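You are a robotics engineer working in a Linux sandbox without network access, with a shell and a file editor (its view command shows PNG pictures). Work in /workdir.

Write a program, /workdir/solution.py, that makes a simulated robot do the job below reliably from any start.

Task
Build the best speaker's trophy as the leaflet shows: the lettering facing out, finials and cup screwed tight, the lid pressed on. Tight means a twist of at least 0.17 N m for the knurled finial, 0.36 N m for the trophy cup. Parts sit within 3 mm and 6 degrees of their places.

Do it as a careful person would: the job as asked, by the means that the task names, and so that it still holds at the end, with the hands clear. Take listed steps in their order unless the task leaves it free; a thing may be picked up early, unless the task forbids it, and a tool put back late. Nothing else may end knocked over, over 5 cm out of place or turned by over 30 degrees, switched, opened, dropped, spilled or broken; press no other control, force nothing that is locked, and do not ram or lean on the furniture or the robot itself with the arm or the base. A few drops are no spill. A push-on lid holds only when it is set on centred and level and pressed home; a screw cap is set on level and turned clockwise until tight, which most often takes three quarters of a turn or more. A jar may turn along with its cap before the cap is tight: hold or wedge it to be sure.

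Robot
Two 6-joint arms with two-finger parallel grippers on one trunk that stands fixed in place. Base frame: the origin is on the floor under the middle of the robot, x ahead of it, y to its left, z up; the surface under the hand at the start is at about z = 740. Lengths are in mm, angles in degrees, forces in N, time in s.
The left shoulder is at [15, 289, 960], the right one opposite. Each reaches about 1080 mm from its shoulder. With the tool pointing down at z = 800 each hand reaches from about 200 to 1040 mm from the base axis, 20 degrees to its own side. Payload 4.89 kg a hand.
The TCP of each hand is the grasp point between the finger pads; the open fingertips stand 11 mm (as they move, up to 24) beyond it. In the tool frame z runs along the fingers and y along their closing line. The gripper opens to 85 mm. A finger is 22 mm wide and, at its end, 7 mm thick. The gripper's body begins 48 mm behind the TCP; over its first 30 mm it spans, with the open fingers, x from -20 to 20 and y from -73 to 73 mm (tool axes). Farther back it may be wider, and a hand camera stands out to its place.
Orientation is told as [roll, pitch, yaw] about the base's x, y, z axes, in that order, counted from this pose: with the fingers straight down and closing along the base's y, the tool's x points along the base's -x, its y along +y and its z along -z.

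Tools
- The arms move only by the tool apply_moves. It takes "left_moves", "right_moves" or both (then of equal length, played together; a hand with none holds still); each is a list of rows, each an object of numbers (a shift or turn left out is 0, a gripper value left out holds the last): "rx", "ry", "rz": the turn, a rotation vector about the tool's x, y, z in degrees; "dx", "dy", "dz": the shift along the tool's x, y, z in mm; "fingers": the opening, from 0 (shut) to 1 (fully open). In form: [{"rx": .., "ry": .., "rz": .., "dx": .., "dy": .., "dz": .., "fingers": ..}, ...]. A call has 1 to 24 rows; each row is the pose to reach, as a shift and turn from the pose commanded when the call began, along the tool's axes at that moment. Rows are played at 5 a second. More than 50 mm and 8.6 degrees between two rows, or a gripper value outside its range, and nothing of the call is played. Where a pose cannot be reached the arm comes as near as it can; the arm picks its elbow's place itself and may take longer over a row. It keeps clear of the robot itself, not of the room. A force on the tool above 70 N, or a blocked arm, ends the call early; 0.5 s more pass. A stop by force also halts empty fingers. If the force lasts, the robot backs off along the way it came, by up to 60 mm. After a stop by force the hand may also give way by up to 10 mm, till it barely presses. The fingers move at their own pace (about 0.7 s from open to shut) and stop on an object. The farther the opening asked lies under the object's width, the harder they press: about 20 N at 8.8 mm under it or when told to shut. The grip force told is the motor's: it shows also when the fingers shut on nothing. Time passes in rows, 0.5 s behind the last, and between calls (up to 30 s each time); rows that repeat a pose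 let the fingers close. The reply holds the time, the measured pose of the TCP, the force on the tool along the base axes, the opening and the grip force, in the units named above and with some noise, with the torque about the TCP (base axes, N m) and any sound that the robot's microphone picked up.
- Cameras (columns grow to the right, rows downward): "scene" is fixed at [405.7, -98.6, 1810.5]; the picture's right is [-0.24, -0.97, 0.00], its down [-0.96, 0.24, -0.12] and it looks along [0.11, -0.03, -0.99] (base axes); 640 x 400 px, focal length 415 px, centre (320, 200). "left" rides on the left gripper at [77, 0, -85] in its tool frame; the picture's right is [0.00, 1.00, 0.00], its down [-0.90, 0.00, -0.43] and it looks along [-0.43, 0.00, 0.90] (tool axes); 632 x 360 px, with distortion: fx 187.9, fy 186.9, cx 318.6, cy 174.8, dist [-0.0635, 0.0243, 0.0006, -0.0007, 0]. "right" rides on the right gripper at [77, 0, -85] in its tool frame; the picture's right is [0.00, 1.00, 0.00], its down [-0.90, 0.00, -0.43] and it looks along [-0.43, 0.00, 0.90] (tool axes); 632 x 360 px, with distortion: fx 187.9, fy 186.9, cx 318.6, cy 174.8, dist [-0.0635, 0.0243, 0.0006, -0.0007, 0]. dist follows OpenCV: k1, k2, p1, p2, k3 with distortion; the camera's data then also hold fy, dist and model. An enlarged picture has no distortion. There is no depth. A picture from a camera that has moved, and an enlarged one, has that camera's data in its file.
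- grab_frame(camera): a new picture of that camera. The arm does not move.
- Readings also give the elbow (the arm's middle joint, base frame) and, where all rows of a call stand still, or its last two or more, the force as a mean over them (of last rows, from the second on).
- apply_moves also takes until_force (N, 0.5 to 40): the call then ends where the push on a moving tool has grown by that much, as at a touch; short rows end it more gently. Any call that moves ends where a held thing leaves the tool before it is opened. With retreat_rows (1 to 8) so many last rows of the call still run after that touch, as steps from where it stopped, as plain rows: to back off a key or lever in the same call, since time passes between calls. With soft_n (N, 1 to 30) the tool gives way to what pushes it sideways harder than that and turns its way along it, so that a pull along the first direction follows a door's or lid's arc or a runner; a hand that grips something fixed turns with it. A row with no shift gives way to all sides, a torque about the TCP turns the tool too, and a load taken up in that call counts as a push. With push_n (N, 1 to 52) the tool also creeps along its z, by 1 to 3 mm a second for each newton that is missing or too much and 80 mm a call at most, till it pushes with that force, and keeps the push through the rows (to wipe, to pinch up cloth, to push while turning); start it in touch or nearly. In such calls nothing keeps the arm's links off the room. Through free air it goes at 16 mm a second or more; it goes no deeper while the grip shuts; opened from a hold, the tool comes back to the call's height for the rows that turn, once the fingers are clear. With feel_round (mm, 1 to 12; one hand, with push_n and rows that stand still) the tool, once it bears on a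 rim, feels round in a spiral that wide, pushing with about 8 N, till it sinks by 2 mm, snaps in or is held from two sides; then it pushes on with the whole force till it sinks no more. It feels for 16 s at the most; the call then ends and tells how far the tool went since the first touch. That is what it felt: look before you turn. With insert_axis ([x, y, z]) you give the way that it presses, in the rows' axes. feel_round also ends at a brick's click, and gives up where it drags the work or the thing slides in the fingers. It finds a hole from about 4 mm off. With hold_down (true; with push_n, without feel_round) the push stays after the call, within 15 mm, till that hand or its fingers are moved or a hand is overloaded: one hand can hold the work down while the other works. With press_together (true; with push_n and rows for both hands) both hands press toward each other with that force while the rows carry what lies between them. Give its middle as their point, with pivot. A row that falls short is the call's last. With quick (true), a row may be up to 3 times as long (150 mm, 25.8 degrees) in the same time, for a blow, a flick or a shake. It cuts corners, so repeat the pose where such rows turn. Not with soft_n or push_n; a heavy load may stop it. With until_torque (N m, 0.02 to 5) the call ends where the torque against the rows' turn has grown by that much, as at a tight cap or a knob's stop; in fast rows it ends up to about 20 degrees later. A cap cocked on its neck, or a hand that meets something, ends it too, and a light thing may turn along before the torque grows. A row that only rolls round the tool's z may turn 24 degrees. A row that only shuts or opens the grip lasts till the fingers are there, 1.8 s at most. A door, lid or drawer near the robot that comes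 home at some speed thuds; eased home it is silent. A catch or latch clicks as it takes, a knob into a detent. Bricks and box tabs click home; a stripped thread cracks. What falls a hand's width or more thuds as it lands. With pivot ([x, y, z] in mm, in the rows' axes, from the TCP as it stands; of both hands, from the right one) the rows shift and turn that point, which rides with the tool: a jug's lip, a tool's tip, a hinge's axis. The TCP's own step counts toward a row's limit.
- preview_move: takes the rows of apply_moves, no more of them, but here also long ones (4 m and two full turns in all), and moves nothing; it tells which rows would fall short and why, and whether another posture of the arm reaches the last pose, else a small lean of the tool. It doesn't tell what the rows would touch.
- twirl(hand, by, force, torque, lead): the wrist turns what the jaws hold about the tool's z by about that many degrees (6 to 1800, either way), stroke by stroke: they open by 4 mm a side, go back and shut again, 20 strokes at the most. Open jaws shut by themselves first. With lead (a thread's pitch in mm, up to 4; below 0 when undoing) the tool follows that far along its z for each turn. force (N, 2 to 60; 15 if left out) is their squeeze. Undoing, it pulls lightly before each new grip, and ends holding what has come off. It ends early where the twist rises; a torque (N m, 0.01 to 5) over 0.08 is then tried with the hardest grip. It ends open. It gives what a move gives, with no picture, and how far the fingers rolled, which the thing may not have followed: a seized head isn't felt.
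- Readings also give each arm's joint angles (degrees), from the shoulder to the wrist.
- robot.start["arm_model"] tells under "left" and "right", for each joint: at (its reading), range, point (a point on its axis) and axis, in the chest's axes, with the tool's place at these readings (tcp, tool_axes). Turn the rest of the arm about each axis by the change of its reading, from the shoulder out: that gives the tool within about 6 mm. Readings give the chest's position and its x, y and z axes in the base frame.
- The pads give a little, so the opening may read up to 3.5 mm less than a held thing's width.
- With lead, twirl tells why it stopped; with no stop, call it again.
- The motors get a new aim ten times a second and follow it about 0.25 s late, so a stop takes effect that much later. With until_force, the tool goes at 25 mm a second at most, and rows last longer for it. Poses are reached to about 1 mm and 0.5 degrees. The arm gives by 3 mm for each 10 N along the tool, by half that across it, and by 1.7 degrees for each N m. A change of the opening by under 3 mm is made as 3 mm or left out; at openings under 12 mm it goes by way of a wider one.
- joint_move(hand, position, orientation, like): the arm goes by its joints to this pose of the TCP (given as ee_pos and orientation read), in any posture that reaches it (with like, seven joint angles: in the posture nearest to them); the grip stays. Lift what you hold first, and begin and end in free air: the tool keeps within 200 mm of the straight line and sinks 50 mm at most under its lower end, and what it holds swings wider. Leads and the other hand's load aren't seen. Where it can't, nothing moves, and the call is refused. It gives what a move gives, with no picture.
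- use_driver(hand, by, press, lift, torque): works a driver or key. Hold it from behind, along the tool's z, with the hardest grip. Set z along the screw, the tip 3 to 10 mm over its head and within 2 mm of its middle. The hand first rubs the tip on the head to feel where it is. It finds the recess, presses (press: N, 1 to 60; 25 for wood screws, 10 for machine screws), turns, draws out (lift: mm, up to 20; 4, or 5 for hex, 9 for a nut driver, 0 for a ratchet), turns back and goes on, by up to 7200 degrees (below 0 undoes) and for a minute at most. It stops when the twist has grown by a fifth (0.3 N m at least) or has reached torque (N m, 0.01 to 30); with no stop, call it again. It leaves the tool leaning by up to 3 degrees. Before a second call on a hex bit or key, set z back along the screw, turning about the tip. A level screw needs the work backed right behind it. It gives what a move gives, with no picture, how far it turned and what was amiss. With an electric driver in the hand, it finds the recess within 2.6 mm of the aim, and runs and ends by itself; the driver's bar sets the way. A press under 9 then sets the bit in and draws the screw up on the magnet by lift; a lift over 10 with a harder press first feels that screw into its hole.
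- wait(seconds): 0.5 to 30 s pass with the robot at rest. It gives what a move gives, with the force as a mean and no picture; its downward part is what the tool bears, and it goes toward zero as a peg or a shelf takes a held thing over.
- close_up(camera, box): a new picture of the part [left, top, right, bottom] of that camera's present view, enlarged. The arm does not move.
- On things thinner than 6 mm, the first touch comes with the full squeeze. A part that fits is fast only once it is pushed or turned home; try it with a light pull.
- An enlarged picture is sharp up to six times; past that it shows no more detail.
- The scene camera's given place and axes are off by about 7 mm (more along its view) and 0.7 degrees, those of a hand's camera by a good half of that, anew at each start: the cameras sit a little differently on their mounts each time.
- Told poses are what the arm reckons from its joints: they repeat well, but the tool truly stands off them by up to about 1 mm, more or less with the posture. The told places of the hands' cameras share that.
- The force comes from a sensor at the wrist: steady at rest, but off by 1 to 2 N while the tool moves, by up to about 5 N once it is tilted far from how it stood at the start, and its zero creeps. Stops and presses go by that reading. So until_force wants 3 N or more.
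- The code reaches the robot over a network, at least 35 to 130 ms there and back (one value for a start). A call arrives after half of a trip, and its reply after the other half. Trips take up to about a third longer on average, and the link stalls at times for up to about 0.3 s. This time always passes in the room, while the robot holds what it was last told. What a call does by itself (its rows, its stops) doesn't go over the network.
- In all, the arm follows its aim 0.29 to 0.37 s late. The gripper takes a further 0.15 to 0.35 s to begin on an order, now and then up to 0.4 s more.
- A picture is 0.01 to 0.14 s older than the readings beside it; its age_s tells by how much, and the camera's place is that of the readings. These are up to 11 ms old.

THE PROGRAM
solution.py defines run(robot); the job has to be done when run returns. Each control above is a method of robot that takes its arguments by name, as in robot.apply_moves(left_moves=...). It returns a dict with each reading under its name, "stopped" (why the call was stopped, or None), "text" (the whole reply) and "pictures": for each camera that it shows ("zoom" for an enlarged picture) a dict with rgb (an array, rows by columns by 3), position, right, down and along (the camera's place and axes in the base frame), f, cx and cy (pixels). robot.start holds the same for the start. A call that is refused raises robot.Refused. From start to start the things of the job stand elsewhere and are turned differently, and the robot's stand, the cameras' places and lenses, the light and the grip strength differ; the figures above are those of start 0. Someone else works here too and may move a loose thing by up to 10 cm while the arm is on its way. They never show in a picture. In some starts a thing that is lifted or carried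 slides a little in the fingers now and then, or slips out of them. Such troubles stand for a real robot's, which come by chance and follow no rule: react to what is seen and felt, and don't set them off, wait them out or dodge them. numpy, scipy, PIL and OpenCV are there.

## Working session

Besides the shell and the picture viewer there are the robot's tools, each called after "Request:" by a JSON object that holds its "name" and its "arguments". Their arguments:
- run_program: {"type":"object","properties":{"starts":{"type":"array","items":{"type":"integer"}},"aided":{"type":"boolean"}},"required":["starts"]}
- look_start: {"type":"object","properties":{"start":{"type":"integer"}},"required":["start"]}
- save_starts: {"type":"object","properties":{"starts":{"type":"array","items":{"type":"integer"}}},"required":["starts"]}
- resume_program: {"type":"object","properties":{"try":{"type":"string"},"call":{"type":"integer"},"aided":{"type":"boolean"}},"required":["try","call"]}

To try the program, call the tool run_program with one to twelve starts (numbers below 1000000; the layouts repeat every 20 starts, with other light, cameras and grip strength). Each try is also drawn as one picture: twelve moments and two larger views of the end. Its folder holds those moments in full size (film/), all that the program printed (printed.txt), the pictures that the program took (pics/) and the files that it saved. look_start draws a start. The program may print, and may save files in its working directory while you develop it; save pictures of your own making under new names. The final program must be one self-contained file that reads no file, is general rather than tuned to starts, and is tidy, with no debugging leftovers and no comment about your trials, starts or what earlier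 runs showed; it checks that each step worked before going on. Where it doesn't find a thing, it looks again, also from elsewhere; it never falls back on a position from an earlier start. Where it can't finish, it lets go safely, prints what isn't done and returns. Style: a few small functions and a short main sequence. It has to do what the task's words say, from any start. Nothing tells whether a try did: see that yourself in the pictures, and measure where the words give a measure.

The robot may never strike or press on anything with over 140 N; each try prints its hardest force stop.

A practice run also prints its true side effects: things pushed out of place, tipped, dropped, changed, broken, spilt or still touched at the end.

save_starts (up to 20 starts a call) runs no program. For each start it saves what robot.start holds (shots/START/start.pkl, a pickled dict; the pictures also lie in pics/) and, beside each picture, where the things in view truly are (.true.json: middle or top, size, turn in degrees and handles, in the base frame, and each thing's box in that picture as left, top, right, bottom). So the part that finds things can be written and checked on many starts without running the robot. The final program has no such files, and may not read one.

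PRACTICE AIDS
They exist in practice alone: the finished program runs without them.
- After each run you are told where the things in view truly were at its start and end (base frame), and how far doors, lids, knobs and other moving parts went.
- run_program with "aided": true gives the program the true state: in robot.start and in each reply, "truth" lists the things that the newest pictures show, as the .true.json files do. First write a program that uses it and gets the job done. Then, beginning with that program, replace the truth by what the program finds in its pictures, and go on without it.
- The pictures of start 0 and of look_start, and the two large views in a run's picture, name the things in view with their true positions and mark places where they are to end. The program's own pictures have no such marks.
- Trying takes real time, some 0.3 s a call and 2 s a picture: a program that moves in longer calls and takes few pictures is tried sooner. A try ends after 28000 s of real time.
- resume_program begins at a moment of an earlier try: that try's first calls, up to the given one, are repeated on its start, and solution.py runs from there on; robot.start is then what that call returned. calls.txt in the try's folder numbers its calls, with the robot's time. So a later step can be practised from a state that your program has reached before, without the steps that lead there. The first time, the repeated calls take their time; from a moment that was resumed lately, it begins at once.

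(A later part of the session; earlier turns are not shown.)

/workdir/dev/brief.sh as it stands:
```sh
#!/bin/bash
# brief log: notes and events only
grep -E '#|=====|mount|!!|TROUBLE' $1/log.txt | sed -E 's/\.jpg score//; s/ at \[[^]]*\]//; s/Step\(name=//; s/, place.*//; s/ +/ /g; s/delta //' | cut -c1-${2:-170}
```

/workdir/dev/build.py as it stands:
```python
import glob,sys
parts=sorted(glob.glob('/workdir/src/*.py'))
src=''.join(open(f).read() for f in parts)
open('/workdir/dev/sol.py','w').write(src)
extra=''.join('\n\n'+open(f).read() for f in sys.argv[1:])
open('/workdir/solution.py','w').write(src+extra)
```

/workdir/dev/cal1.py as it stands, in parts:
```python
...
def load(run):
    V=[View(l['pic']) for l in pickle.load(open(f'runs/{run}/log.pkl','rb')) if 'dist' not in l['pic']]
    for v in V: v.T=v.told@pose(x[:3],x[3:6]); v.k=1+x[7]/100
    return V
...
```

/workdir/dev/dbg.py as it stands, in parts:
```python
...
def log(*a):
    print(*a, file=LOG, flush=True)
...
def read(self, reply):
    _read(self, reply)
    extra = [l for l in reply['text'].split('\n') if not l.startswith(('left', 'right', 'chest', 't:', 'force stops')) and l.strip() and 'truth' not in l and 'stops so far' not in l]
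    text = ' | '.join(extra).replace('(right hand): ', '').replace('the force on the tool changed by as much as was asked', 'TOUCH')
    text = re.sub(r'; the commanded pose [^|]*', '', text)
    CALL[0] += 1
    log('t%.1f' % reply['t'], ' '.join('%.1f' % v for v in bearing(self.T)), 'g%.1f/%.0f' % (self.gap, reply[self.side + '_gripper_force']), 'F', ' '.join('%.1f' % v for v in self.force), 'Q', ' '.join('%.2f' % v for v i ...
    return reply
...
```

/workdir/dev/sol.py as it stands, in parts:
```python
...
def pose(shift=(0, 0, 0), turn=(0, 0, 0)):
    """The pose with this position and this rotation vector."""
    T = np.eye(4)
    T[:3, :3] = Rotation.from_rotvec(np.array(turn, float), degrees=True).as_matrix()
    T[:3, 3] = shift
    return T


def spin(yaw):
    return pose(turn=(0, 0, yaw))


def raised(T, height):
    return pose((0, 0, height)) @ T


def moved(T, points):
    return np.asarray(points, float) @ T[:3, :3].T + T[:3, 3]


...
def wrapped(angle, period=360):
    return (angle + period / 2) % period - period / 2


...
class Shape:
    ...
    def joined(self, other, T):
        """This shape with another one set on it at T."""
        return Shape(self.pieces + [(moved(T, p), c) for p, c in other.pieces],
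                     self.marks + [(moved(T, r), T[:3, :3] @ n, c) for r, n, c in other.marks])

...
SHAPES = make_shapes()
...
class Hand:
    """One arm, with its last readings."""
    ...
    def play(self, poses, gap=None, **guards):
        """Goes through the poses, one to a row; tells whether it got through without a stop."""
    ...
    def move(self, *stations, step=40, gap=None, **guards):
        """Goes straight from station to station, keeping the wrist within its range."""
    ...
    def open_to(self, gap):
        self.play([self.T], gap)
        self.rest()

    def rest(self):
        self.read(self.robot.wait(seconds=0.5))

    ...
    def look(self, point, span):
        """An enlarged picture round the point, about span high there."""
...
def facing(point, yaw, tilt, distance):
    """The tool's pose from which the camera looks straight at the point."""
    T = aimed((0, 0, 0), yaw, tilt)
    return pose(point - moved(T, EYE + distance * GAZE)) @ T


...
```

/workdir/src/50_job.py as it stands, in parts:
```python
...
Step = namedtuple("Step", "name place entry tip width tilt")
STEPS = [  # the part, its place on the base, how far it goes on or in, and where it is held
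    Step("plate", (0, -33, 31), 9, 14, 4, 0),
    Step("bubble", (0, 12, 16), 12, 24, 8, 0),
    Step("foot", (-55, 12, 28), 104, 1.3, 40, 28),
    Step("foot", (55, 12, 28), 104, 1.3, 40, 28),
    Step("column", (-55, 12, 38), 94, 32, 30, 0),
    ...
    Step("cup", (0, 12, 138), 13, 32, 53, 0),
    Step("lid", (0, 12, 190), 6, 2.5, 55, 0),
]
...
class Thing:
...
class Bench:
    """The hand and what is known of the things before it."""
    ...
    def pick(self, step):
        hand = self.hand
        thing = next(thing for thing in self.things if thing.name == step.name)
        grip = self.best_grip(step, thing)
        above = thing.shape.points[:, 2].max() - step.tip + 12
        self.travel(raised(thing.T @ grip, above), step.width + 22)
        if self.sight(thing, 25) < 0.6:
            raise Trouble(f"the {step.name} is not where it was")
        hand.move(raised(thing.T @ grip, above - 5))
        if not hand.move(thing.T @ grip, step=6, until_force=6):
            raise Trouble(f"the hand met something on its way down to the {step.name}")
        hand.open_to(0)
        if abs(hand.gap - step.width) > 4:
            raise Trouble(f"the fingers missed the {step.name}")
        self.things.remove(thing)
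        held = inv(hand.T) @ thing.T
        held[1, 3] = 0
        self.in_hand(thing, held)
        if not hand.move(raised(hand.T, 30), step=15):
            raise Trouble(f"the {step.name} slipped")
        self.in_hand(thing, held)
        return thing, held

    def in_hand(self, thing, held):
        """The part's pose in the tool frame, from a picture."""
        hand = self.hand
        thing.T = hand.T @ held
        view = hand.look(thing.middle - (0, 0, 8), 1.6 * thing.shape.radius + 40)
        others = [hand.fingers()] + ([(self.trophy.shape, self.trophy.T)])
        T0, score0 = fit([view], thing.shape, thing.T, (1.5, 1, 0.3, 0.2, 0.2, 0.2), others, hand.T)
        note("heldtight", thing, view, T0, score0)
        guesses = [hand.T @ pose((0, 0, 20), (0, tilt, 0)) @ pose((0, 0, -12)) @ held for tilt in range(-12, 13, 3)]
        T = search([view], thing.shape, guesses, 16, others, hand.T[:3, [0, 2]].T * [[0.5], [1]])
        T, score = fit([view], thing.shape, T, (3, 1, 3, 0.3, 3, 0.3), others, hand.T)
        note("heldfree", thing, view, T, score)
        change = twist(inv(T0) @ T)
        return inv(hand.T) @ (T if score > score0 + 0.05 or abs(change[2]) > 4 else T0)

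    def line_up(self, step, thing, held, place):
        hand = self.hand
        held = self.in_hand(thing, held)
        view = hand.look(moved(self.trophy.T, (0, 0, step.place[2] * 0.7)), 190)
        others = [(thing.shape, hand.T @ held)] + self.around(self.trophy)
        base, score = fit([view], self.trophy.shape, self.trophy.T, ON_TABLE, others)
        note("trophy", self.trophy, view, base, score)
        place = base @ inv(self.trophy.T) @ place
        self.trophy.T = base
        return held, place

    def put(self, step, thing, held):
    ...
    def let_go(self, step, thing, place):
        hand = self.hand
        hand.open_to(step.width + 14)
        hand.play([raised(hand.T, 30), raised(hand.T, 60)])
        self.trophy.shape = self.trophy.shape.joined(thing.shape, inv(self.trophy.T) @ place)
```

```bash
cd /workdir && awk '/^t36[0-9]\.|^t3[7-9][0-9]\.|^t41[0-4]\./' runs/009_start21/log.txt | cut -c1-130; echo; awk '/^t(629|6[3-9][0-9]|70[0-9])\./' runs/009_start21/log.txt | cut -c1-110 | head -24; echo;  awk '/^t(74[0-9]|75[0-9]|76[0-9])\./' runs/009_start21/log.txt | cut -c1-110
```

```text
t361.2 569.0 -166.6 890.7 131.3 -0.2 0.1 g23.9/41 F -0.4 0.2 0.3 Q -0.05 -0.05 0.01 j-118 !! stopped in row 10 TOUCH
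t363.5 567.8 -166.2 890.4 35.7 -0.2 0.2 g23.9/42 F -5.6 -3.0 5.4 Q -0.13 0.10 0.02 j-23 
t365.8 568.4 -164.8 890.1 -60.4 -0.2 -0.0 g23.9/42 F -4.9 0.1 3.1 Q 0.00 -0.13 0.02 j73 
t368.1 569.5 -165.5 890.0 -156.3 -0.1 -0.0 g23.9/42 F -2.6 1.4 4.7 Q -0.07 -0.02 0.03 j169 
t369.8 569.5 -165.5 890.0 -156.3 -0.1 -0.0 g39.2/0 F -0.2 0.3 -0.2 Q -0.04 -0.03 0.00 j169 
t370.9 569.5 -165.5 890.0 -156.3 -0.1 -0.0 g39.2/0 F -0.3 0.4 0.1 Q -0.06 -0.04 0.00 j169 
t374.4 569.5 -165.8 888.0 131.6 -0.0 0.3 g39.2/0 F -0.2 0.4 0.0 Q -0.06 -0.04 0.00 j-119 
t375.9 569.0 -166.2 888.0 131.6 -0.0 0.4 g24.8/42 F -2.1 -1.7 0.3 Q -0.04 -0.02 0.00 j-119 
t377.0 569.0 -166.2 888.0 131.6 -0.0 0.3 g24.8/42 F -2.2 -1.6 0.3 Q -0.05 -0.02 0.01 j-119 
t379.3 568.3 -165.9 887.8 35.7 -0.3 0.3 g24.8/42 F -4.3 -2.1 2.9 Q -0.08 -0.01 0.03 j-23 
t381.6 568.5 -165.0 887.5 -60.1 -0.1 0.0 g24.8/42 F -5.6 -0.6 5.1 Q 0.16 0.03 0.02 j73 
t384.2 569.5 -165.4 887.1 -156.4 -0.1 0.0 g24.8/42 F -2.4 -0.6 4.9 Q -0.09 -0.03 0.02 j169 
t386.2 569.5 -165.4 887.2 -156.5 -0.1 0.0 g38.8/0 F -0.4 0.3 0.4 Q -0.04 -0.07 -0.01 j169 
t387.2 569.5 -165.4 887.2 -156.5 -0.1 0.0 g38.8/0 F -0.4 0.3 0.2 Q -0.04 -0.06 -0.01 j169 
t390.7 569.5 -165.6 884.9 131.6 -0.0 0.3 g38.8/0 F -0.4 0.2 0.5 Q -0.04 -0.06 0.00 j-119 
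t392.3 569.2 -165.9 885.0 131.6 -0.0 0.4 g24.4/42 F -1.4 -1.0 0.4 Q -0.05 -0.03 -0.01 j-119 
t393.3 569.2 -165.9 885.0 131.6 -0.0 0.3 g24.4/42 F -1.8 -0.9 0.2 Q -0.08 -0.06 0.00 j-119 
t395.6 568.5 -166.1 884.7 35.6 -0.3 0.1 g24.4/42 F -5.0 -2.7 5.4 Q -0.04 0.00 0.02 j-23 
t397.9 568.7 -165.3 884.4 -60.1 -0.2 -0.2 g24.4/42 F -6.2 -0.5 5.3 Q 0.10 0.01 0.02 j73 
t410.9 569.0 -166.3 883.7 74.8 0.1 0.6 g24.8/42 F 0.1 -0.3 0.5 Q 0.00 -0.09 -0.09 j-62 !! stopped in row 6 the torque grew by the 
t411.9 569.0 -166.3 883.7 75.1 0.1 0.5 g24.8/42 F 0.0 -0.1 0.2 Q -0.01 -0.06 -0.08 j-62 
t413.4 568.9 -166.3 883.7 75.1 0.1 0.5 g39.6/0 F -0.5 0.4 0.0 Q -0.06 -0.08 -0.01 j-62 
t414.5 569.0 -166.3 883.7 75.1 0.1 0.5 g39.6/0 F 0.0 0.2 0.0 Q -0.03 -0.01 -0.01 j-62 

t629.1 544.5 -116.2 948.3 131.4 0.3 -0.2 g52.8/41 F -0.4 0.2 0.9 Q -0.03 -0.07 0.02 j-113 !! stopped in row 4 
t631.5 545.3 -117.9 943.9 35.5 0.1 -0.5 g52.8/42 F 2.3 -3.9 1.0 Q -0.30 -0.14 0.01 j-17 
t633.8 544.9 -118.2 942.1 -60.4 -0.1 0.4 g52.8/42 F 1.3 -5.9 10.5 Q 0.02 0.00 0.08 j79 
t635.9 545.2 -117.7 942.2 -144.4 -0.0 -0.4 g52.8/42 F 1.6 -5.5 9.6 Q 0.00 0.11 0.10 j163 
t638.2 545.2 -117.8 942.4 -144.5 -0.0 -0.4 g85.3/0 F -0.2 0.2 0.3 Q -0.04 -0.04 0.01 j163 
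t639.3 545.2 -117.8 942.4 -144.5 -0.0 -0.4 g85.3/0 F -0.1 0.0 0.1 Q -0.02 -0.03 0.01 j163 
t640.2 544.3 -116.4 968.1 -144.5 -0.1 -0.4 g85.3/0 F -0.6 0.1 -0.4 Q -0.02 -0.09 -0.01 j163 
t643.7 544.3 -116.3 968.0 35.5 0.1 0.4 g85.3/0 F -0.6 0.2 0.0 Q -0.04 -0.09 0.00 j-17 
t645.7 544.4 -116.3 942.4 35.4 -0.0 0.3 g85.3/0 F -0.4 0.4 0.3 Q -0.06 -0.06 0.01 j-17 
t647.9 546.1 -118.6 943.4 35.5 0.1 0.3 g53.2/42 F 3.1 -6.7 2.0 Q -0.05 0.04 0.03 j-17 
t648.9 546.1 -118.6 943.4 35.5 0.1 0.3 g53.2/41 F 3.2 -6.9 2.1 Q -0.02 0.06 0.01 j-17 
t651.2 545.4 -120.4 942.9 -60.3 -0.0 -0.7 g52.8/42 F 0.5 -11.8 9.9 Q -0.33 0.37 0.10 j78 
t653.3 545.1 -119.3 941.5 -144.3 0.3 -1.5 g52.8/41 F 0.2 -6.8 7.3 Q 0.44 0.60 0.09 j162 
t655.7 545.5 -119.7 941.5 -144.3 0.2 -1.8 g85.3/0 F -0.4 0.4 -0.2 Q -0.05 -0.05 0.01 j162 
t656.7 545.5 -119.8 941.4 -144.3 0.2 -1.8 g85.3/0 F -0.5 0.4 -0.1 Q -0.07 -0.07 0.01 j162 
t657.6 543.2 -116.0 968.5 -144.3 -0.2 -0.2 g85.3/0 F -0.4 0.2 -0.4 Q -0.03 -0.06 0.00 j163 
t661.2 544.2 -116.3 968.4 35.7 0.0 0.2 g85.3/0 F -0.3 0.2 -0.2 Q -0.03 -0.05 0.00 j-17 
t663.2 543.8 -116.5 941.4 35.6 -0.0 0.1 g85.3/0 F -0.6 0.1 0.2 Q -0.02 -0.09 0.02 j-17 
t665.4 545.8 -118.8 942.9 35.4 0.1 0.1 g53.2/41 F 3.4 -8.3 4.0 Q -0.19 -0.01 0.02 j-17 
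t666.4 545.8 -118.8 942.9 35.4 0.1 0.1 g53.2/41 F 3.3 -8.2 4.1 Q -0.18 0.00 0.03 j-17 
t668.7 544.8 -119.1 942.2 -60.4 -0.0 -0.7 g52.8/40 F -0.6 -9.4 9.4 Q -0.36 0.38 0.09 j79 
t670.8 544.8 -118.7 940.8 -144.2 -0.0 -1.5 g52.8/40 F 0.4 -7.5 9.1 Q 0.52 0.60 0.10 j162 
t673.2 545.3 -119.2 940.6 -144.2 0.1 -1.8 g85.3/0 F -0.5 0.4 0.0 Q -0.06 -0.06 0.01 j162 
t674.2 545.3 -119.3 940.6 -144.2 0.1 -1.8 g85.3/0 F -0.2 0.2 0.0 Q -0.03 -0.02 0.01 j162 

t741.0 544.9 -115.2 968.6 -3.9 0.1 0.1 g54.7/42 F -0.5 0.1 0.6 Q -0.03 -0.09 0.01 j22 !! stopped in row 5 TOUC
t742.3 544.9 -115.2 968.6 -3.9 -0.0 0.1 g54.7/42 F -0.6 0.1 0.6 Q -0.01 -0.09 0.02 j22 !! stopped in row 4 TOU
t743.8 544.9 -115.2 968.7 -3.9 -0.0 0.1 g70.4/0 F -0.6 0.3 0.0 Q -0.03 -0.07 0.01 j22 
t744.8 544.9 -115.2 968.7 -3.9 -0.0 0.1 g70.4/0 F -0.7 0.1 0.1 Q -0.01 -0.10 0.02 j22 
t746.0 544.9 -115.3 1039.2 -3.9 0.1 0.1 g70.4/0 F -0.4 0.2 -0.6 Q -0.04 -0.05 -0.01 j22 
t747.7 544.8 -115.3 1039.1 -3.9 -0.0 0.1 g0.0/28 F -0.4 0.3 -0.4 Q -0.03 -0.05 -0.01 j22 
t748.7 544.8 -115.3 1039.1 -3.9 -0.0 0.1 g0.0/28 F -0.4 0.2 -0.6 Q -0.04 -0.05 -0.01 j22 
t752.8 545.0 -114.7 1017.6 -3.9 0.1 0.1 g0.0/28 F -0.3 0.6 0.6 Q -0.08 -0.04 0.02 j22 !! stopped in row 18 TOU
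t754.5 545.1 -114.5 1017.2 -3.9 0.3 0.1 g0.0/28 F -0.4 1.1 9.1 Q -0.12 -0.11 0.02 j23 
t756.2 544.8 -114.4 1016.7 -3.9 0.7 0.1 g0.0/28 F -0.3 1.7 19.2 Q -0.15 -0.17 0.03 j23 
t758.0 545.8 -114.2 1016.5 -3.9 1.2 0.2 g0.0/28 F -0.8 2.0 29.6 Q -0.17 -0.30 0.04 j23 
t759.7 546.6 -113.6 1016.0 -3.9 1.5 0.2 g0.0/29 F -0.3 2.7 38.3 Q -0.20 -0.35 0.04 j23 
t761.4 546.7 -113.6 1011.2 -3.9 1.4 -0.2 g0.0/28 F -1.6 3.1 42.6 Q -0.48 -0.23 0.01 j23 
t762.3 545.8 -115.1 1020.3 -3.9 0.1 -0.0 g0.0/29 F -0.7 0.2 -0.3 Q -0.04 -0.10 -0.01 j23 
t764.0 545.6 -115.1 1021.0 -3.9 0.1 0.1 g69.2/0 F -0.5 0.6 -0.3 Q -0.08 -0.06 -0.01 j22 
t765.1 545.6 -115.1 1021.0 -3.9 0.1 0.1 g69.2/0 F -0.4 0.3 -0.3 Q -0.03 -0.05 0.00 j22 
t766.2 545.2 -115.2 1080.9 -3.9 0.1 0.1 g69.2/0 F -0.4 0.8 -0.1 Q -0.12 -0.05 -0.02 j22 
t767.6 545.0 -115.2 1141.0 -3.9 0.1 0.1 g85.3/0 F -0.5 0.3 -0.2 Q -0.03 -0.07 -0.01 j22 
```

```bash
cd /workdir && cat > dev/held.py <<'EOF'
import sys,pickle,glob
from sol import *
np.set_printoptions(precision=1,suppress=True,linewidth=200)
for d in sys.argv[1:]:
    P=pickle.load(open(d+'/pics.pkl','rb')); last=None; row=''
    for p in P:
        if not p['truth']: continue
        c=sorted([(norm(np.array(t['centre'])-p['T'][:3,3]),i) for i,t in enumerate(p['truth']) if t['name'] not in('trophy base','leaflet','plate holder')])
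        if not c: continue
        t=p['truth'][c[0][1]]
        w={'engraved plate':4,'speech bubble':8,'column foot':40,'trophy column':30,'marble shelf':52,'knurled finial':25,'short riser':34,'trophy cup':53,'trophy lid':55}.get(t['name'],-9)
        if abs(p['gap']-w)>4 or c[0][0]>70:
            last=None; continue
        if last!=t['name']: row+='\n'+t['name'].split()[-1]+':'
        last=t['name']; v=moved(inv(p['T']),t['centre'])
        row+=' [%d: %.0f %.0f t%d g%.1f]'%(p['n'],v[0],v[2],t['tilt'],p['gap'])
    print(d,row)
EOF
python3 dev/held.py runs/009_start2[1345]
```

```text
runs/009_start21 
plate: [12: -1 22 t0 g4.1] [13: -1 23 t0 g4.1] [14: -0 22 t0 g4.1] [15: -0 22 t0 g4.1]
bubble: [17: -1 21 t0 g8.0] [18: -1 21 t0 g8.0] [19: -1 21 t0 g8.0] [20: -1 21 t0 g8.0]
foot: [22: -5 22 t0 g40.0] [23: -5 22 t0 g40.0] [24: -5 22 t0 g40.0] [25: -5 22 t0 g40.0]
foot: [27: -5 22 t0 g38.4] [28: -4 22 t0 g38.4] [29: -4 22 t0 g38.4] [30: -4 22 t0 g38.4]
column: [32: -1 22 t0 g30.0] [33: -0 22 t0 g30.0] [34: -1 22 t0 g30.0] [35: -1 22 t0 g30.0]
column: [37: -0 22 t0 g29.3] [38: -1 22 t0 g29.3] [39: -1 22 t0 g29.3] [40: -1 22 t0 g29.3]
shelf: [42: 0 -1 t0 g51.9] [43: -0 0 t0 g51.9] [44: 0 0 t0 g51.9] [45: 0 0 t0 g51.9]
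finial: [47: -1 13 t0 g23.9] [48: -0 14 t0 g23.9] [49: -1 14 t0 g23.9] [50: -1 14 t0 g23.9]
finial: [52: -1 14 t0 g24.8] [53: -1 14 t0 g24.8] [54: -1 14 t0 g24.8] [55: -1 14 t0 g24.8]
riser: [57: -0 17 t0 g34.0] [58: -0 17 t0 g34.0] [59: -0 17 t0 g34.0] [60: -0 17 t0 g34.0]
cup: [62: -0 24 t0 g52.8] [63: -0 24 t0 g52.8] [64: -1 23 t1 g52.8] [65: -1 23 t1 g52.8]
lid: [67: -1 -6 t0 g54.7] [68: -1 -6 t0 g54.7] [69: -1 -5 t0 g54.7] [70: -1 -6 t0 g54.7]
runs/009_start23 
plate: [12: -8 22 t0 g4.1] [13: -8 22 t0 g4.1] [14: -8 22 t0 g4.1] [15: -8 22 t0 g4.1]
bubble: [17: -0 22 t0 g8.0] [18: -0 22 t0 g8.0] [19: 0 22 t0 g8.0] [20: 0 22 t0 g8.0]
runs/009_start24 
plate: [12: -1 22 t0 g4.0] [13: -1 22 t0 g4.0] [14: -2 22 t0 g4.0] [15: -2 22 t0 g4.0]
bubble: [17: -2 22 t0 g8.0] [18: -2 22 t0 g8.0] [19: -1 26 t1 g8.0] [20: -1 26 t1 g8.0]
foot: [22: -4 23 t0 g38.8] [23: -4 22 t0 g38.8] [24: -7 27 t5 g38.4] [25: -7 27 t5 g38.4]
foot: [27: -5 22 t0 g38.4] [28: -5 22 t0 g38.4] [29: -5 21 t0 g38.4] [30: -5 21 t0 g38.4]
column: [32: 0 22 t0 g29.1] [33: 0 22 t0 g29.1] [34: 1 22 t0 g29.1] [35: 1 22 t0 g29.1]
column: [37: 0 22 t0 g28.8] [38: 1 22 t0 g28.8] [39: 1 22 t0 g28.8] [40: 1 22 t0 g28.8]
shelf: [42: -0 0 t0 g52.0] [43: -0 1 t0 g52.0] [44: -0 1 t0 g52.0] [45: -0 1 t0 g52.0]
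finial: [47: -0 14 t0 g24.4] [48: -0 15 t0 g24.4] [49: 0 14 t0 g24.4] [50: 0 14 t0 g24.4]
finial: [52: -0 15 t0 g24.8] [53: -0 15 t0 g24.8] [54: -1 15 t0 g24.8] [55: -1 15 t0 g24.8]
riser: [57: 0 17 t0 g32.8] [58: 0 16 t0 g32.8] [59: -1 17 t0 g32.8] [60: -1 17 t0 g32.8]
cup: [62: 0 24 t0 g52.8] [63: 1 24 t0 g52.8] [64: 0 24 t1 g52.8] [65: 0 24 t1 g52.8]
lid: [67: 1 -5 t0 g54.5] [68: 1 -5 t0 g54.5] [69: 0 -5 t0 g54.5] [70: 0 -5 t0 g54.5]
runs/009_start25 
plate: [12: -5 21 t0 g3.9] [13: -5 22 t0 g3.9] [14: -6 21 t0 g3.9] [15: -6 22 t0 g3.9]
bubble: [17: 1 22 t0 g8.1] [18: 1 22 t0 g8.1] [19: 1 22 t1 g8.1] [20: 1 22 t1 g8.1]
foot: [22: -5 22 t0 g39.9] [23: -5 22 t0 g39.9] [24: -5 21 t0 g39.9] [25: -5 21 t0 g39.9]
foot: [27: -6 22 t0 g38.7] [28: -6 22 t0 g38.7] [29: -7 22 t0 g38.7] [30: -7 22 t0 g38.7]
column: [32: -1 22 t0 g30.0] [33: -1 22 t0 g30.0] [34: -0 21 t0 g30.0] [35: -0 22 t0 g30.0]
column: [37: -1 22 t0 g29.7] [38: -1 22 t0 g29.7] [39: -0 22 t0 g29.7] [40: -0 22 t0 g29.7]
shelf: [42: -2 -0 t0 g51.9] [43: -1 0 t0 g51.9] [44: -1 -0 t0 g51.9] [45: -1 -0 t0 g51.9]
finial: [47: -1 14 t0 g24.9] [48: -2 14 t0 g24.9] [49: 0 14 t0 g24.9] [50: 0 14 t0 g24.9]
```

```bash
cd /workdir && dev/brief.sh runs/009_start24 200 | grep -v -E 'held|sight' | sed -E 's/ Q [^!]*!!/ !!/'; echo ------; dev/brief.sh runs/009_start25 200 | grep -v -E 'held|sight' | sed -E 's/ Q [^!]*!!/ !!/' | head -32;  echo ------; dev/brief.sh runs/009_start23 200 |  sed -E 's/ Q [^!]*!!/ !!/'
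```

```text
mount [-1.99 3.52 -0.96 0.32 0.1 -0.14] 0.9989917770392445 740.5078499318881
===== 'plate'
 # n008_trophy_base 0.88 [ 0.42 -0.06 -0. -0.01 -0. -0.04]
 # seated 0.8420938780595861
===== 'bubble'
 # n016_trophy_base 0.69 [-0.26 0.2 -0. 0. -0.01 -0.04]
t109.4 498.6 -113.4 820.5 17.4 -11.3 -0.2 g8.0/28 F 0.0 0.2 1.0 !! stopped in row 3 TOUCH
 # seated 8.669149280970146
===== 'foot'
 # n024_trophy_base 0.77 [-0.62 -0.01 0.05 0.01 -0. 0.05]
t144.0 561.1 -96.7 829.8 2.4 -35.7 -0.3 g38.4/29 F -0.9 0.0 1.2 !! stopped in row 14 TOUCH
t145.2 561.1 -96.6 829.9 2.4 -35.7 -0.3 g38.4/28 F -0.7 -0.1 0.1 !! stopped in row 3 TOUCH
 # seated 30.85043997733362
===== 'foot'
 # n032_trophy_base 0.76 [ 0.35 -0.19 -0. -0. -0. -0.21]
 # seated 0.2953938270342178
===== 'column'
 # n040_trophy_base 0.72 [ 0.17 -0.17 0.04 -0. 0. 0.25]
t218.6 550.9 -97.0 865.8 2.5 -0.0 -0.3 g29.1/28 F -0.7 0.0 2.1 !! stopped in row 12 TOUCH
t220.0 550.9 -97.0 865.8 2.5 -0.1 -0.3 g29.1/28 F -0.7 0.4 1.1 !! stopped in row 4 TOUCH
 # seated 31.175771647867464
===== 'column'
 # n048_trophy_base 0.80 [-0.23 -0.15 0.03 0.01 0. 0.07]
 # seated 0.7812302590673426
===== 'shelf'
 # n056_trophy_base 0.94 [ 0.09 0.45 -0. -0. 0. -0.31]
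t287.2 497.5 -114.1 893.0 17.1 0.1 0.2 g52.0/27 F -0.1 -0.5 -1.7 !! stopped in row 8 TOUCH
 # blocked 23.766653891530268
t293.1 496.8 -113.9 893.0 17.4 0.2 0.5 g52.0/28 F -0.8 0.7 -2.8 !! the right tool went since the first touch: [-0.7, 0.2, -0.1] | stopped in row 3 it sank and bears again, or is 
 # felt 23.766653891530268
t294.1 496.8 -113.8 892.8 17.6 0.1 0.5 g52.0/27 F -1.0 0.5 -2.9 !! stopped in row 3 TOUCH
===== 'finial'
 # n064_trophy_base 0.37 [ 0.52 -1.16 0.02 -0.01 -0. 0.72]
t326.4 551.3 -97.8 922.4 137.8 0.1 0.3 g24.4/28 F -1.5 -0.3 0.4 !! stopped in row 3 TOUCH
 # early 38.65042994525493
t327.6 551.4 -97.9 922.3 137.7 0.1 0.3 g24.4/28 F -0.7 -0.8 0.2 !! stopped in row 3 TOUCH
 # set on 38.550429945254905
===== 'finial'
 # n072_trophy_base 0.28 [-0.03 0.19 -0.01 0. 0. 0.09]
t407.1 444.8 -130.6 891.7 138.0 -0.0 -0.1 g24.8/28 F -0.8 -0.2 -0.8 !! stopped in row 11 TOUCH
 # set on 7.468948762870127
t451.7 444.4 -129.6 891.1 -41.9 -0.3 0.5 g38.0/0 F -0.9 0.1 -0.6 !! fingers rolled: 720.0 | strokes: 5
t507.3 443.9 -130.2 889.3 -41.6 -0.3 1.5 g38.0/0 F -0.5 -0.2 -0.3 !! fingers rolled: 720.0 | strokes: 6
===== 'riser'
 # n080_trophy_base 0.71 [ 1.09 -0.05 0.01 -0. -0. 0.03]
 # seated -0.008681353472979936
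===== 'cup'
 # n088_trophy_base 0.27 [ 1.4 -0.1 -0. 0. 0.01 -0.25]
 # set on -3.154591581753948
t621.9 495.3 -113.8 863.4 28.5 -0.2 -0.3 g85.2/0 F 0.7 0.5 -3.0 !! stopped in row 2 TOUCH
t665.4 496.4 -113.6 856.9 42.0 -0.5 0.0 g85.2/0 F 1.8 0.9 0.7 !! stopped in row 4 TOUCH
===== 'lid'
 # n096_trophy_base 0.13 [-0.46 1.24 0. 0. -0. -0.94]
 # set on -2.889873604043828
t710.9 495.8 -114.2 951.1 1.7 -0.4 -0.3 g70.0/0 F -0.4 0.0 -0.1 !! heard: thud
------
mount [ 2.34 1.93 -4.64 0.15 -0.35 -0.13] 0.9942732451690132 740.0868483558093
===== 'plate'
 # n008_trophy_base 0.88 [-0.13 -0.01 -0.16 0.01 -0. -0.08]
 # seated -0.8974533486871223
===== 'bubble'
 # n016_trophy_base 0.82 [ 0.11 0.03 -0.18 -0. 0.01 -0.03]
t108.7 516.5 -192.2 816.8 17.8 -2.7 -0.2 g8.1/20 F 0.3 0.5 1.0 !! stopped in row 5 TOUCH
 # seated 4.55683411809855
===== 'foot'
 # n024_trophy_base 0.80 [-0.31 -0.02 0.16 -0. -0. 0.1 ]
t141.6 576.4 -174.3 825.0 2.7 -27.7 -0.3 g39.9/21 F 1.3 1.0 -1.9 !! stopped in row 14 TOUCH
t142.9 576.5 -174.0 824.4 2.7 -27.8 -0.3 g39.9/21 F 0.6 0.7 -1.4 !! stopped in row 4 TOUCH
 # seated 29.78455329733856
===== 'foot'
 # n032_trophy_base 0.89 [ 0.13 0. 0.03 0. 0. -0.18]
 # seated -0.014901697135655922
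===== 'column'
 # n040_trophy_base 0.70 [ 0.12 -0.05 -0.01 -0.01 -0. 0.22]
t211.4 569.8 -174.1 865.0 2.9 -0.1 0.4 g30.0/21 F 1.2 -0.3 1.5 !! stopped in row 12 TOUCH
t212.7 569.9 -174.2 865.0 2.9 -0.2 0.5 g30.0/20 F 0.8 0.2 1.0 !! stopped in row 4 TOUCH
 # seated 31.012799659059397
===== 'column'
 # n048_trophy_base 0.81 [ 0.11 0.21 -0. -0. 0. 0. ]
 # seated -0.2038970164173861
===== 'shelf'
 # n056_trophy_base 0.86 [-0.05 0.02 -0. -0. 0. -0.23]
t283.4 517.1 -192.2 889.0 17.8 -0.2 0.0 g51.9/21 F 2.1 1.4 -8.0 !! stopped in row 3 TOUCH
t285.0 517.1 -192.2 889.1 17.8 -0.2 0.0 g51.9/21 F 0.0 0.6 -1.9 !! stopped in row 5 TOUCH
 # seated 20.90700271468984
===== 'finial'
 # n064_trophy_base 0.40 [ 0.05 0.02 0.01 0.01 -0. 0. ]
t315.2 570.6 -173.6 921.3 138.0 0.3 0.1 g24.9/21 F 0.3 -0.6 0.2 !! stopped in row 3 TOUCH
------
mount [ 0.66 -2.04 -8. -0.21 -0.06 0.12] 0.9969287315769343 740.0860259615381
===== 'plate'
 # n001_sight_plate 0.85 [ 7.74 1.41 0.01 0. 0. -0.12]
 # n002_heldtight_plate 0.72 [ 1.7 0.62 -0.02 -0.01 -0. -0.03]
 # n003_heldfree_plate 0.80 [-7.39 0.51 -1.07 -0.03 13.18 -0.05]
 # n004_heldtight_plate 0.77 [ 0.41 0.75 -0.01 -0.02 -0. -0.06]
 # n005_heldfree_plate 0.90 [-3.47 0.65 3.75 -0.08 -7.09 -0.05]
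 # n006_heldtight_plate 0.73 [-0.27 -0.7 -0.01 0.03 -0. 0.03]
 # n007_heldfree_plate 0.81 [-11.35 -0.33 -21.46 0. 11.77 0.04]
 # n008_trophy_base 0.89 [ 0.11 -0.1 -0.02 -0. 0. 0.04]
 # seated 0.430121265686239
===== 'bubble'
 # n009_sight_bubble 0.95 [ 0.1 0.46 -0.03 -0. -0. -0.19]
 # n010_heldtight_bubble 0.98 [-0.14 1.11 -0.11 -0.02 -0. 0.02]
 # n011_heldfree_bubble 0.94 [-2.62 1.02 -1.75 -0.09 2.2 0.08]
 # n012_heldtight_bubble 0.95 [-0. 0.79 -0.13 -0.01 -0.02 0.01]
 # n013_heldfree_bubble 0.93 [-3.49 0.76 -1.76 -0.02 3.5 0.09]
 # n014_heldtight_bubble 0.91 [-0.51 -0.58 -0.14 0.03 0. 0.06]
 # n015_heldfree_bubble 0.91 [-1.31 -0.44 -1.45 0.16 -0.11 0.08]
 # n016_trophy_base 0.84 [ 0.01 -0.06 -0.02 0.01 0.01 0.05]
 # seated -0.3272448450253478
===== 'foot'
```

```bash
cd /workdir && python3 - <<'EOF'
import pickle,numpy as np
d=pickle.load(open('runs/008_start20/state.pkl','rb'))
st=dict(things=[(n,T.tolist()) for n,T in d['things']],mount=d['lens']['mount'].tolist(),scale=float(d['lens']['scale']),tint=d['lens']['tint'].tolist(),table=float(d['table']))
open('dev/st8.py','w').write('STATE='+repr(st)+'\n')
s=open('src/50_job.py').read()
a=s.index("        guesses = [hand.T @ pose((0, 0, 20)"); b=s.index("    def line_up")
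s=s[:a]+"        return inv(hand.T) @ T0\n\n"+s[b:]
s=s.replace("        self.in_hand(thing, held)\n        if not hand.move(raised(hand.T, 30)","        if not hand.move(raised(hand.T, 30)").replace("        self.in_hand(thing, held)\n        return thing, held","        return thing, held")
s=s.replace('Step("lid", (0, 12, 190), 6, 2.5, 55, 0)','Step("lid", (0, 12, 190), 6, 17, 22, 0)')
open('src/50_job.py','w').write(s)
EOF
cat > dev/x3.py <<'EOF'
def roll(hand, angle, pace=24, gap=None, shift=(0, 0, 0), **guards):
    n = int(np.ceil(abs(angle) / pace))
    T = hand.T
    return hand.play(([T] if gap is not None else []) + [pose(np.array(shift) * min(1, i / 2)) @ T @ spin(angle * i / n) for i in range(1, n + 1)], gap, **guards)

def screw(hand, step, low, slow_last):
    turned = 0; phi = 0
    for stroke in range(16):
        a = 171 - hand.roll
        j = hand.roll
        ok = roll(hand, a, 24 if (not slow_last or turned < slow_last) else 8, gap=0, push_n=3, until_torque=low)
        turned += hand.roll - j
        log('  # turned', round(turned), 'z', hand.T[2, 3])
        if not ok: return
        back = hand.roll + 171
        if step.name == 'cup':
            while abs(wrapped(phi + back, 180)) > 40: back -= 2
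            phi = wrapped(phi + back, 180)
        roll(hand, -back, gap=step.width + 10 if step.name != 'cup' else 85, shift=np.r_[hand.force[:2] * 0.1, 0.3 * hand.force[2]])

def curve(hand, n, da, top):
    for i in range(n):
        if hand.roll > 172:
            roll(hand, -180, gap=85); hand.open_to(0)
        hand.play([hand.T @ spin(da)] + [hand.T @ spin(da)] * 2)
        if abs(hand.torque[2]) > top: break

def run(robot):
    hand = Hand(robot, 'right'); bench = Bench(hand)
    hand.lens.mount, hand.lens.scale, hand.lens.tint, bench.table = np.array(STATE['mount']), STATE['scale'], np.array(STATE['tint']), STATE['table']
    bench.things = [Thing(n, np.array(T)) for n, T in STATE['things']]
    bench.trophy = [t for t in bench.things if t.name == 'base'][0]
    for s in STEPS[:7]: bench.trophy.shape = bench.trophy.shape.joined(SHAPES[s.name], pose(s.place))
    for k, step in enumerate(STEPS):
        if k < 7: continue
        log('=====', step)
        thing, held = bench.pick(step)
        place = bench.put(step, thing, held)
        if k == 7:
            screw(hand, step, 0.07, 2300)
            curve(hand, 14, 3, 0.45)
        if k == 8:
            screw(hand, step, 0.07, 0)
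            hand.rest()
            hand.read(robot.twirl(hand='right', by=200, force=25, torque=0.24, lead=1))
        if k == 10:
            screw(hand, step, 0.12, 0)
            curve(hand, 14, 3, 0.7)
            hand.open_to(85)
        if k == 11:
            for f in (5, 10, 15, 20, 30, 40, 48):
                hand.play([hand.T] * 5, push_n=f)
            hand.play([raised(hand.T, 6)]);
        bench.let_go(step, thing, place)
        if k in (7, 8, 10):
            roll(hand, 30 - hand.roll)
    hand.move(raised(hand.T, 60), gap=85)
    point = moved(bench.trophy.T, (0, 0, 130))
    for side in ((-80, 25, 350), (0, 25, 350)):
        hand.move(facing(point, *side)); hand.look(point, 270)
EOF
python3 dev/build.py dev/dbg.py dev/st8.py dev/x3.py
```

```text
(no output)
```

Request:
{"name": "resume_program", "arguments": {"try": "008_start20", "call": 165, "aided": true}}

```text
start 20: the program ran to its end; ended at 707 s after 178 calls; force stops 1, the hardest at 70 N; side effects: none; picture: runs/010_start20/film.png
truly, at the start (base frame, mm): trophy base middle [630.0, -146.0, 806.0], turned -80.0 degrees; engraved plate middle [754.0, -150.0, 761.0], turned -85.0 degrees; speech bubble middle [761.0, -232.0, 771.0], turned -85.0 degrees; column foot middle [454.0, -45.0, 745.0], turned 59.0 degrees; trophy column middle [458.0, 41.0, 774.0], turned 145.0 degrees; column foot middle [471.0, -154.0, 745.0], turned 67.0 degrees; trophy column middle [591.0, 126.0, 774.0], turned 146.0 degrees; marble shelf middle [721.0, 67.0, 762.0], turned 122.0 degrees; short riser middle [650.0, -294.0, 751.0], turned -70.0 degrees; knurled finial middle [678.0, -384.0, 753.0], turned -76.0 degrees; knurled finial middle [499.0, -414.0, 753.0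], turned 44.0 degrees; trophy cup middle [624.0, -507.0, 769.0], turned -18.0 degrees; trophy lid middle [562.0, -312.0, 769.0], turned 46.0 degrees; plate holder middle [757.0, -182.0, 748.0], turned -85.0 degrees
truly, at the end (base frame, mm): trophy base middle [631.0, -146.0, 806.0], turned -80.0 degrees; engraved plate middle [599.0, -152.0, 788.0], turned -80.0 degrees; speech bubble middle [643.0, -144.0, 783.0], turned -80.0 degrees; column foot middle [633.0, -90.0, 773.0], turned 115.0 degrees; trophy column middle [634.0, -89.0, 812.0], turned 161.0 degrees; column foot middle [652.0, -198.0, 773.0], turned 42.0 degrees; trophy column middle [652.0, -198.0, 812.0], turned 162.0 degrees; marble shelf middle [643.0, -143.0, 868.0], turned 99.0 degrees; short riser middle [643.0, -143.0, 869.0], turned -164.0 degrees; knurled finial middle [634.0, -90.0, 871.0], turned 42.0 degrees; knurled finial middle [652.0, -198.0, 871.0], turned 164.0 degrees; trophy cup middle [643.0, -143.0, 909.0], turned 115.0 degrees; trophy lid middle [643.0, -143.0, 960.0], turned 40.0 degrees; plate holder middle [757.0, -182.0, 748.0], turned -85.0 degrees
```

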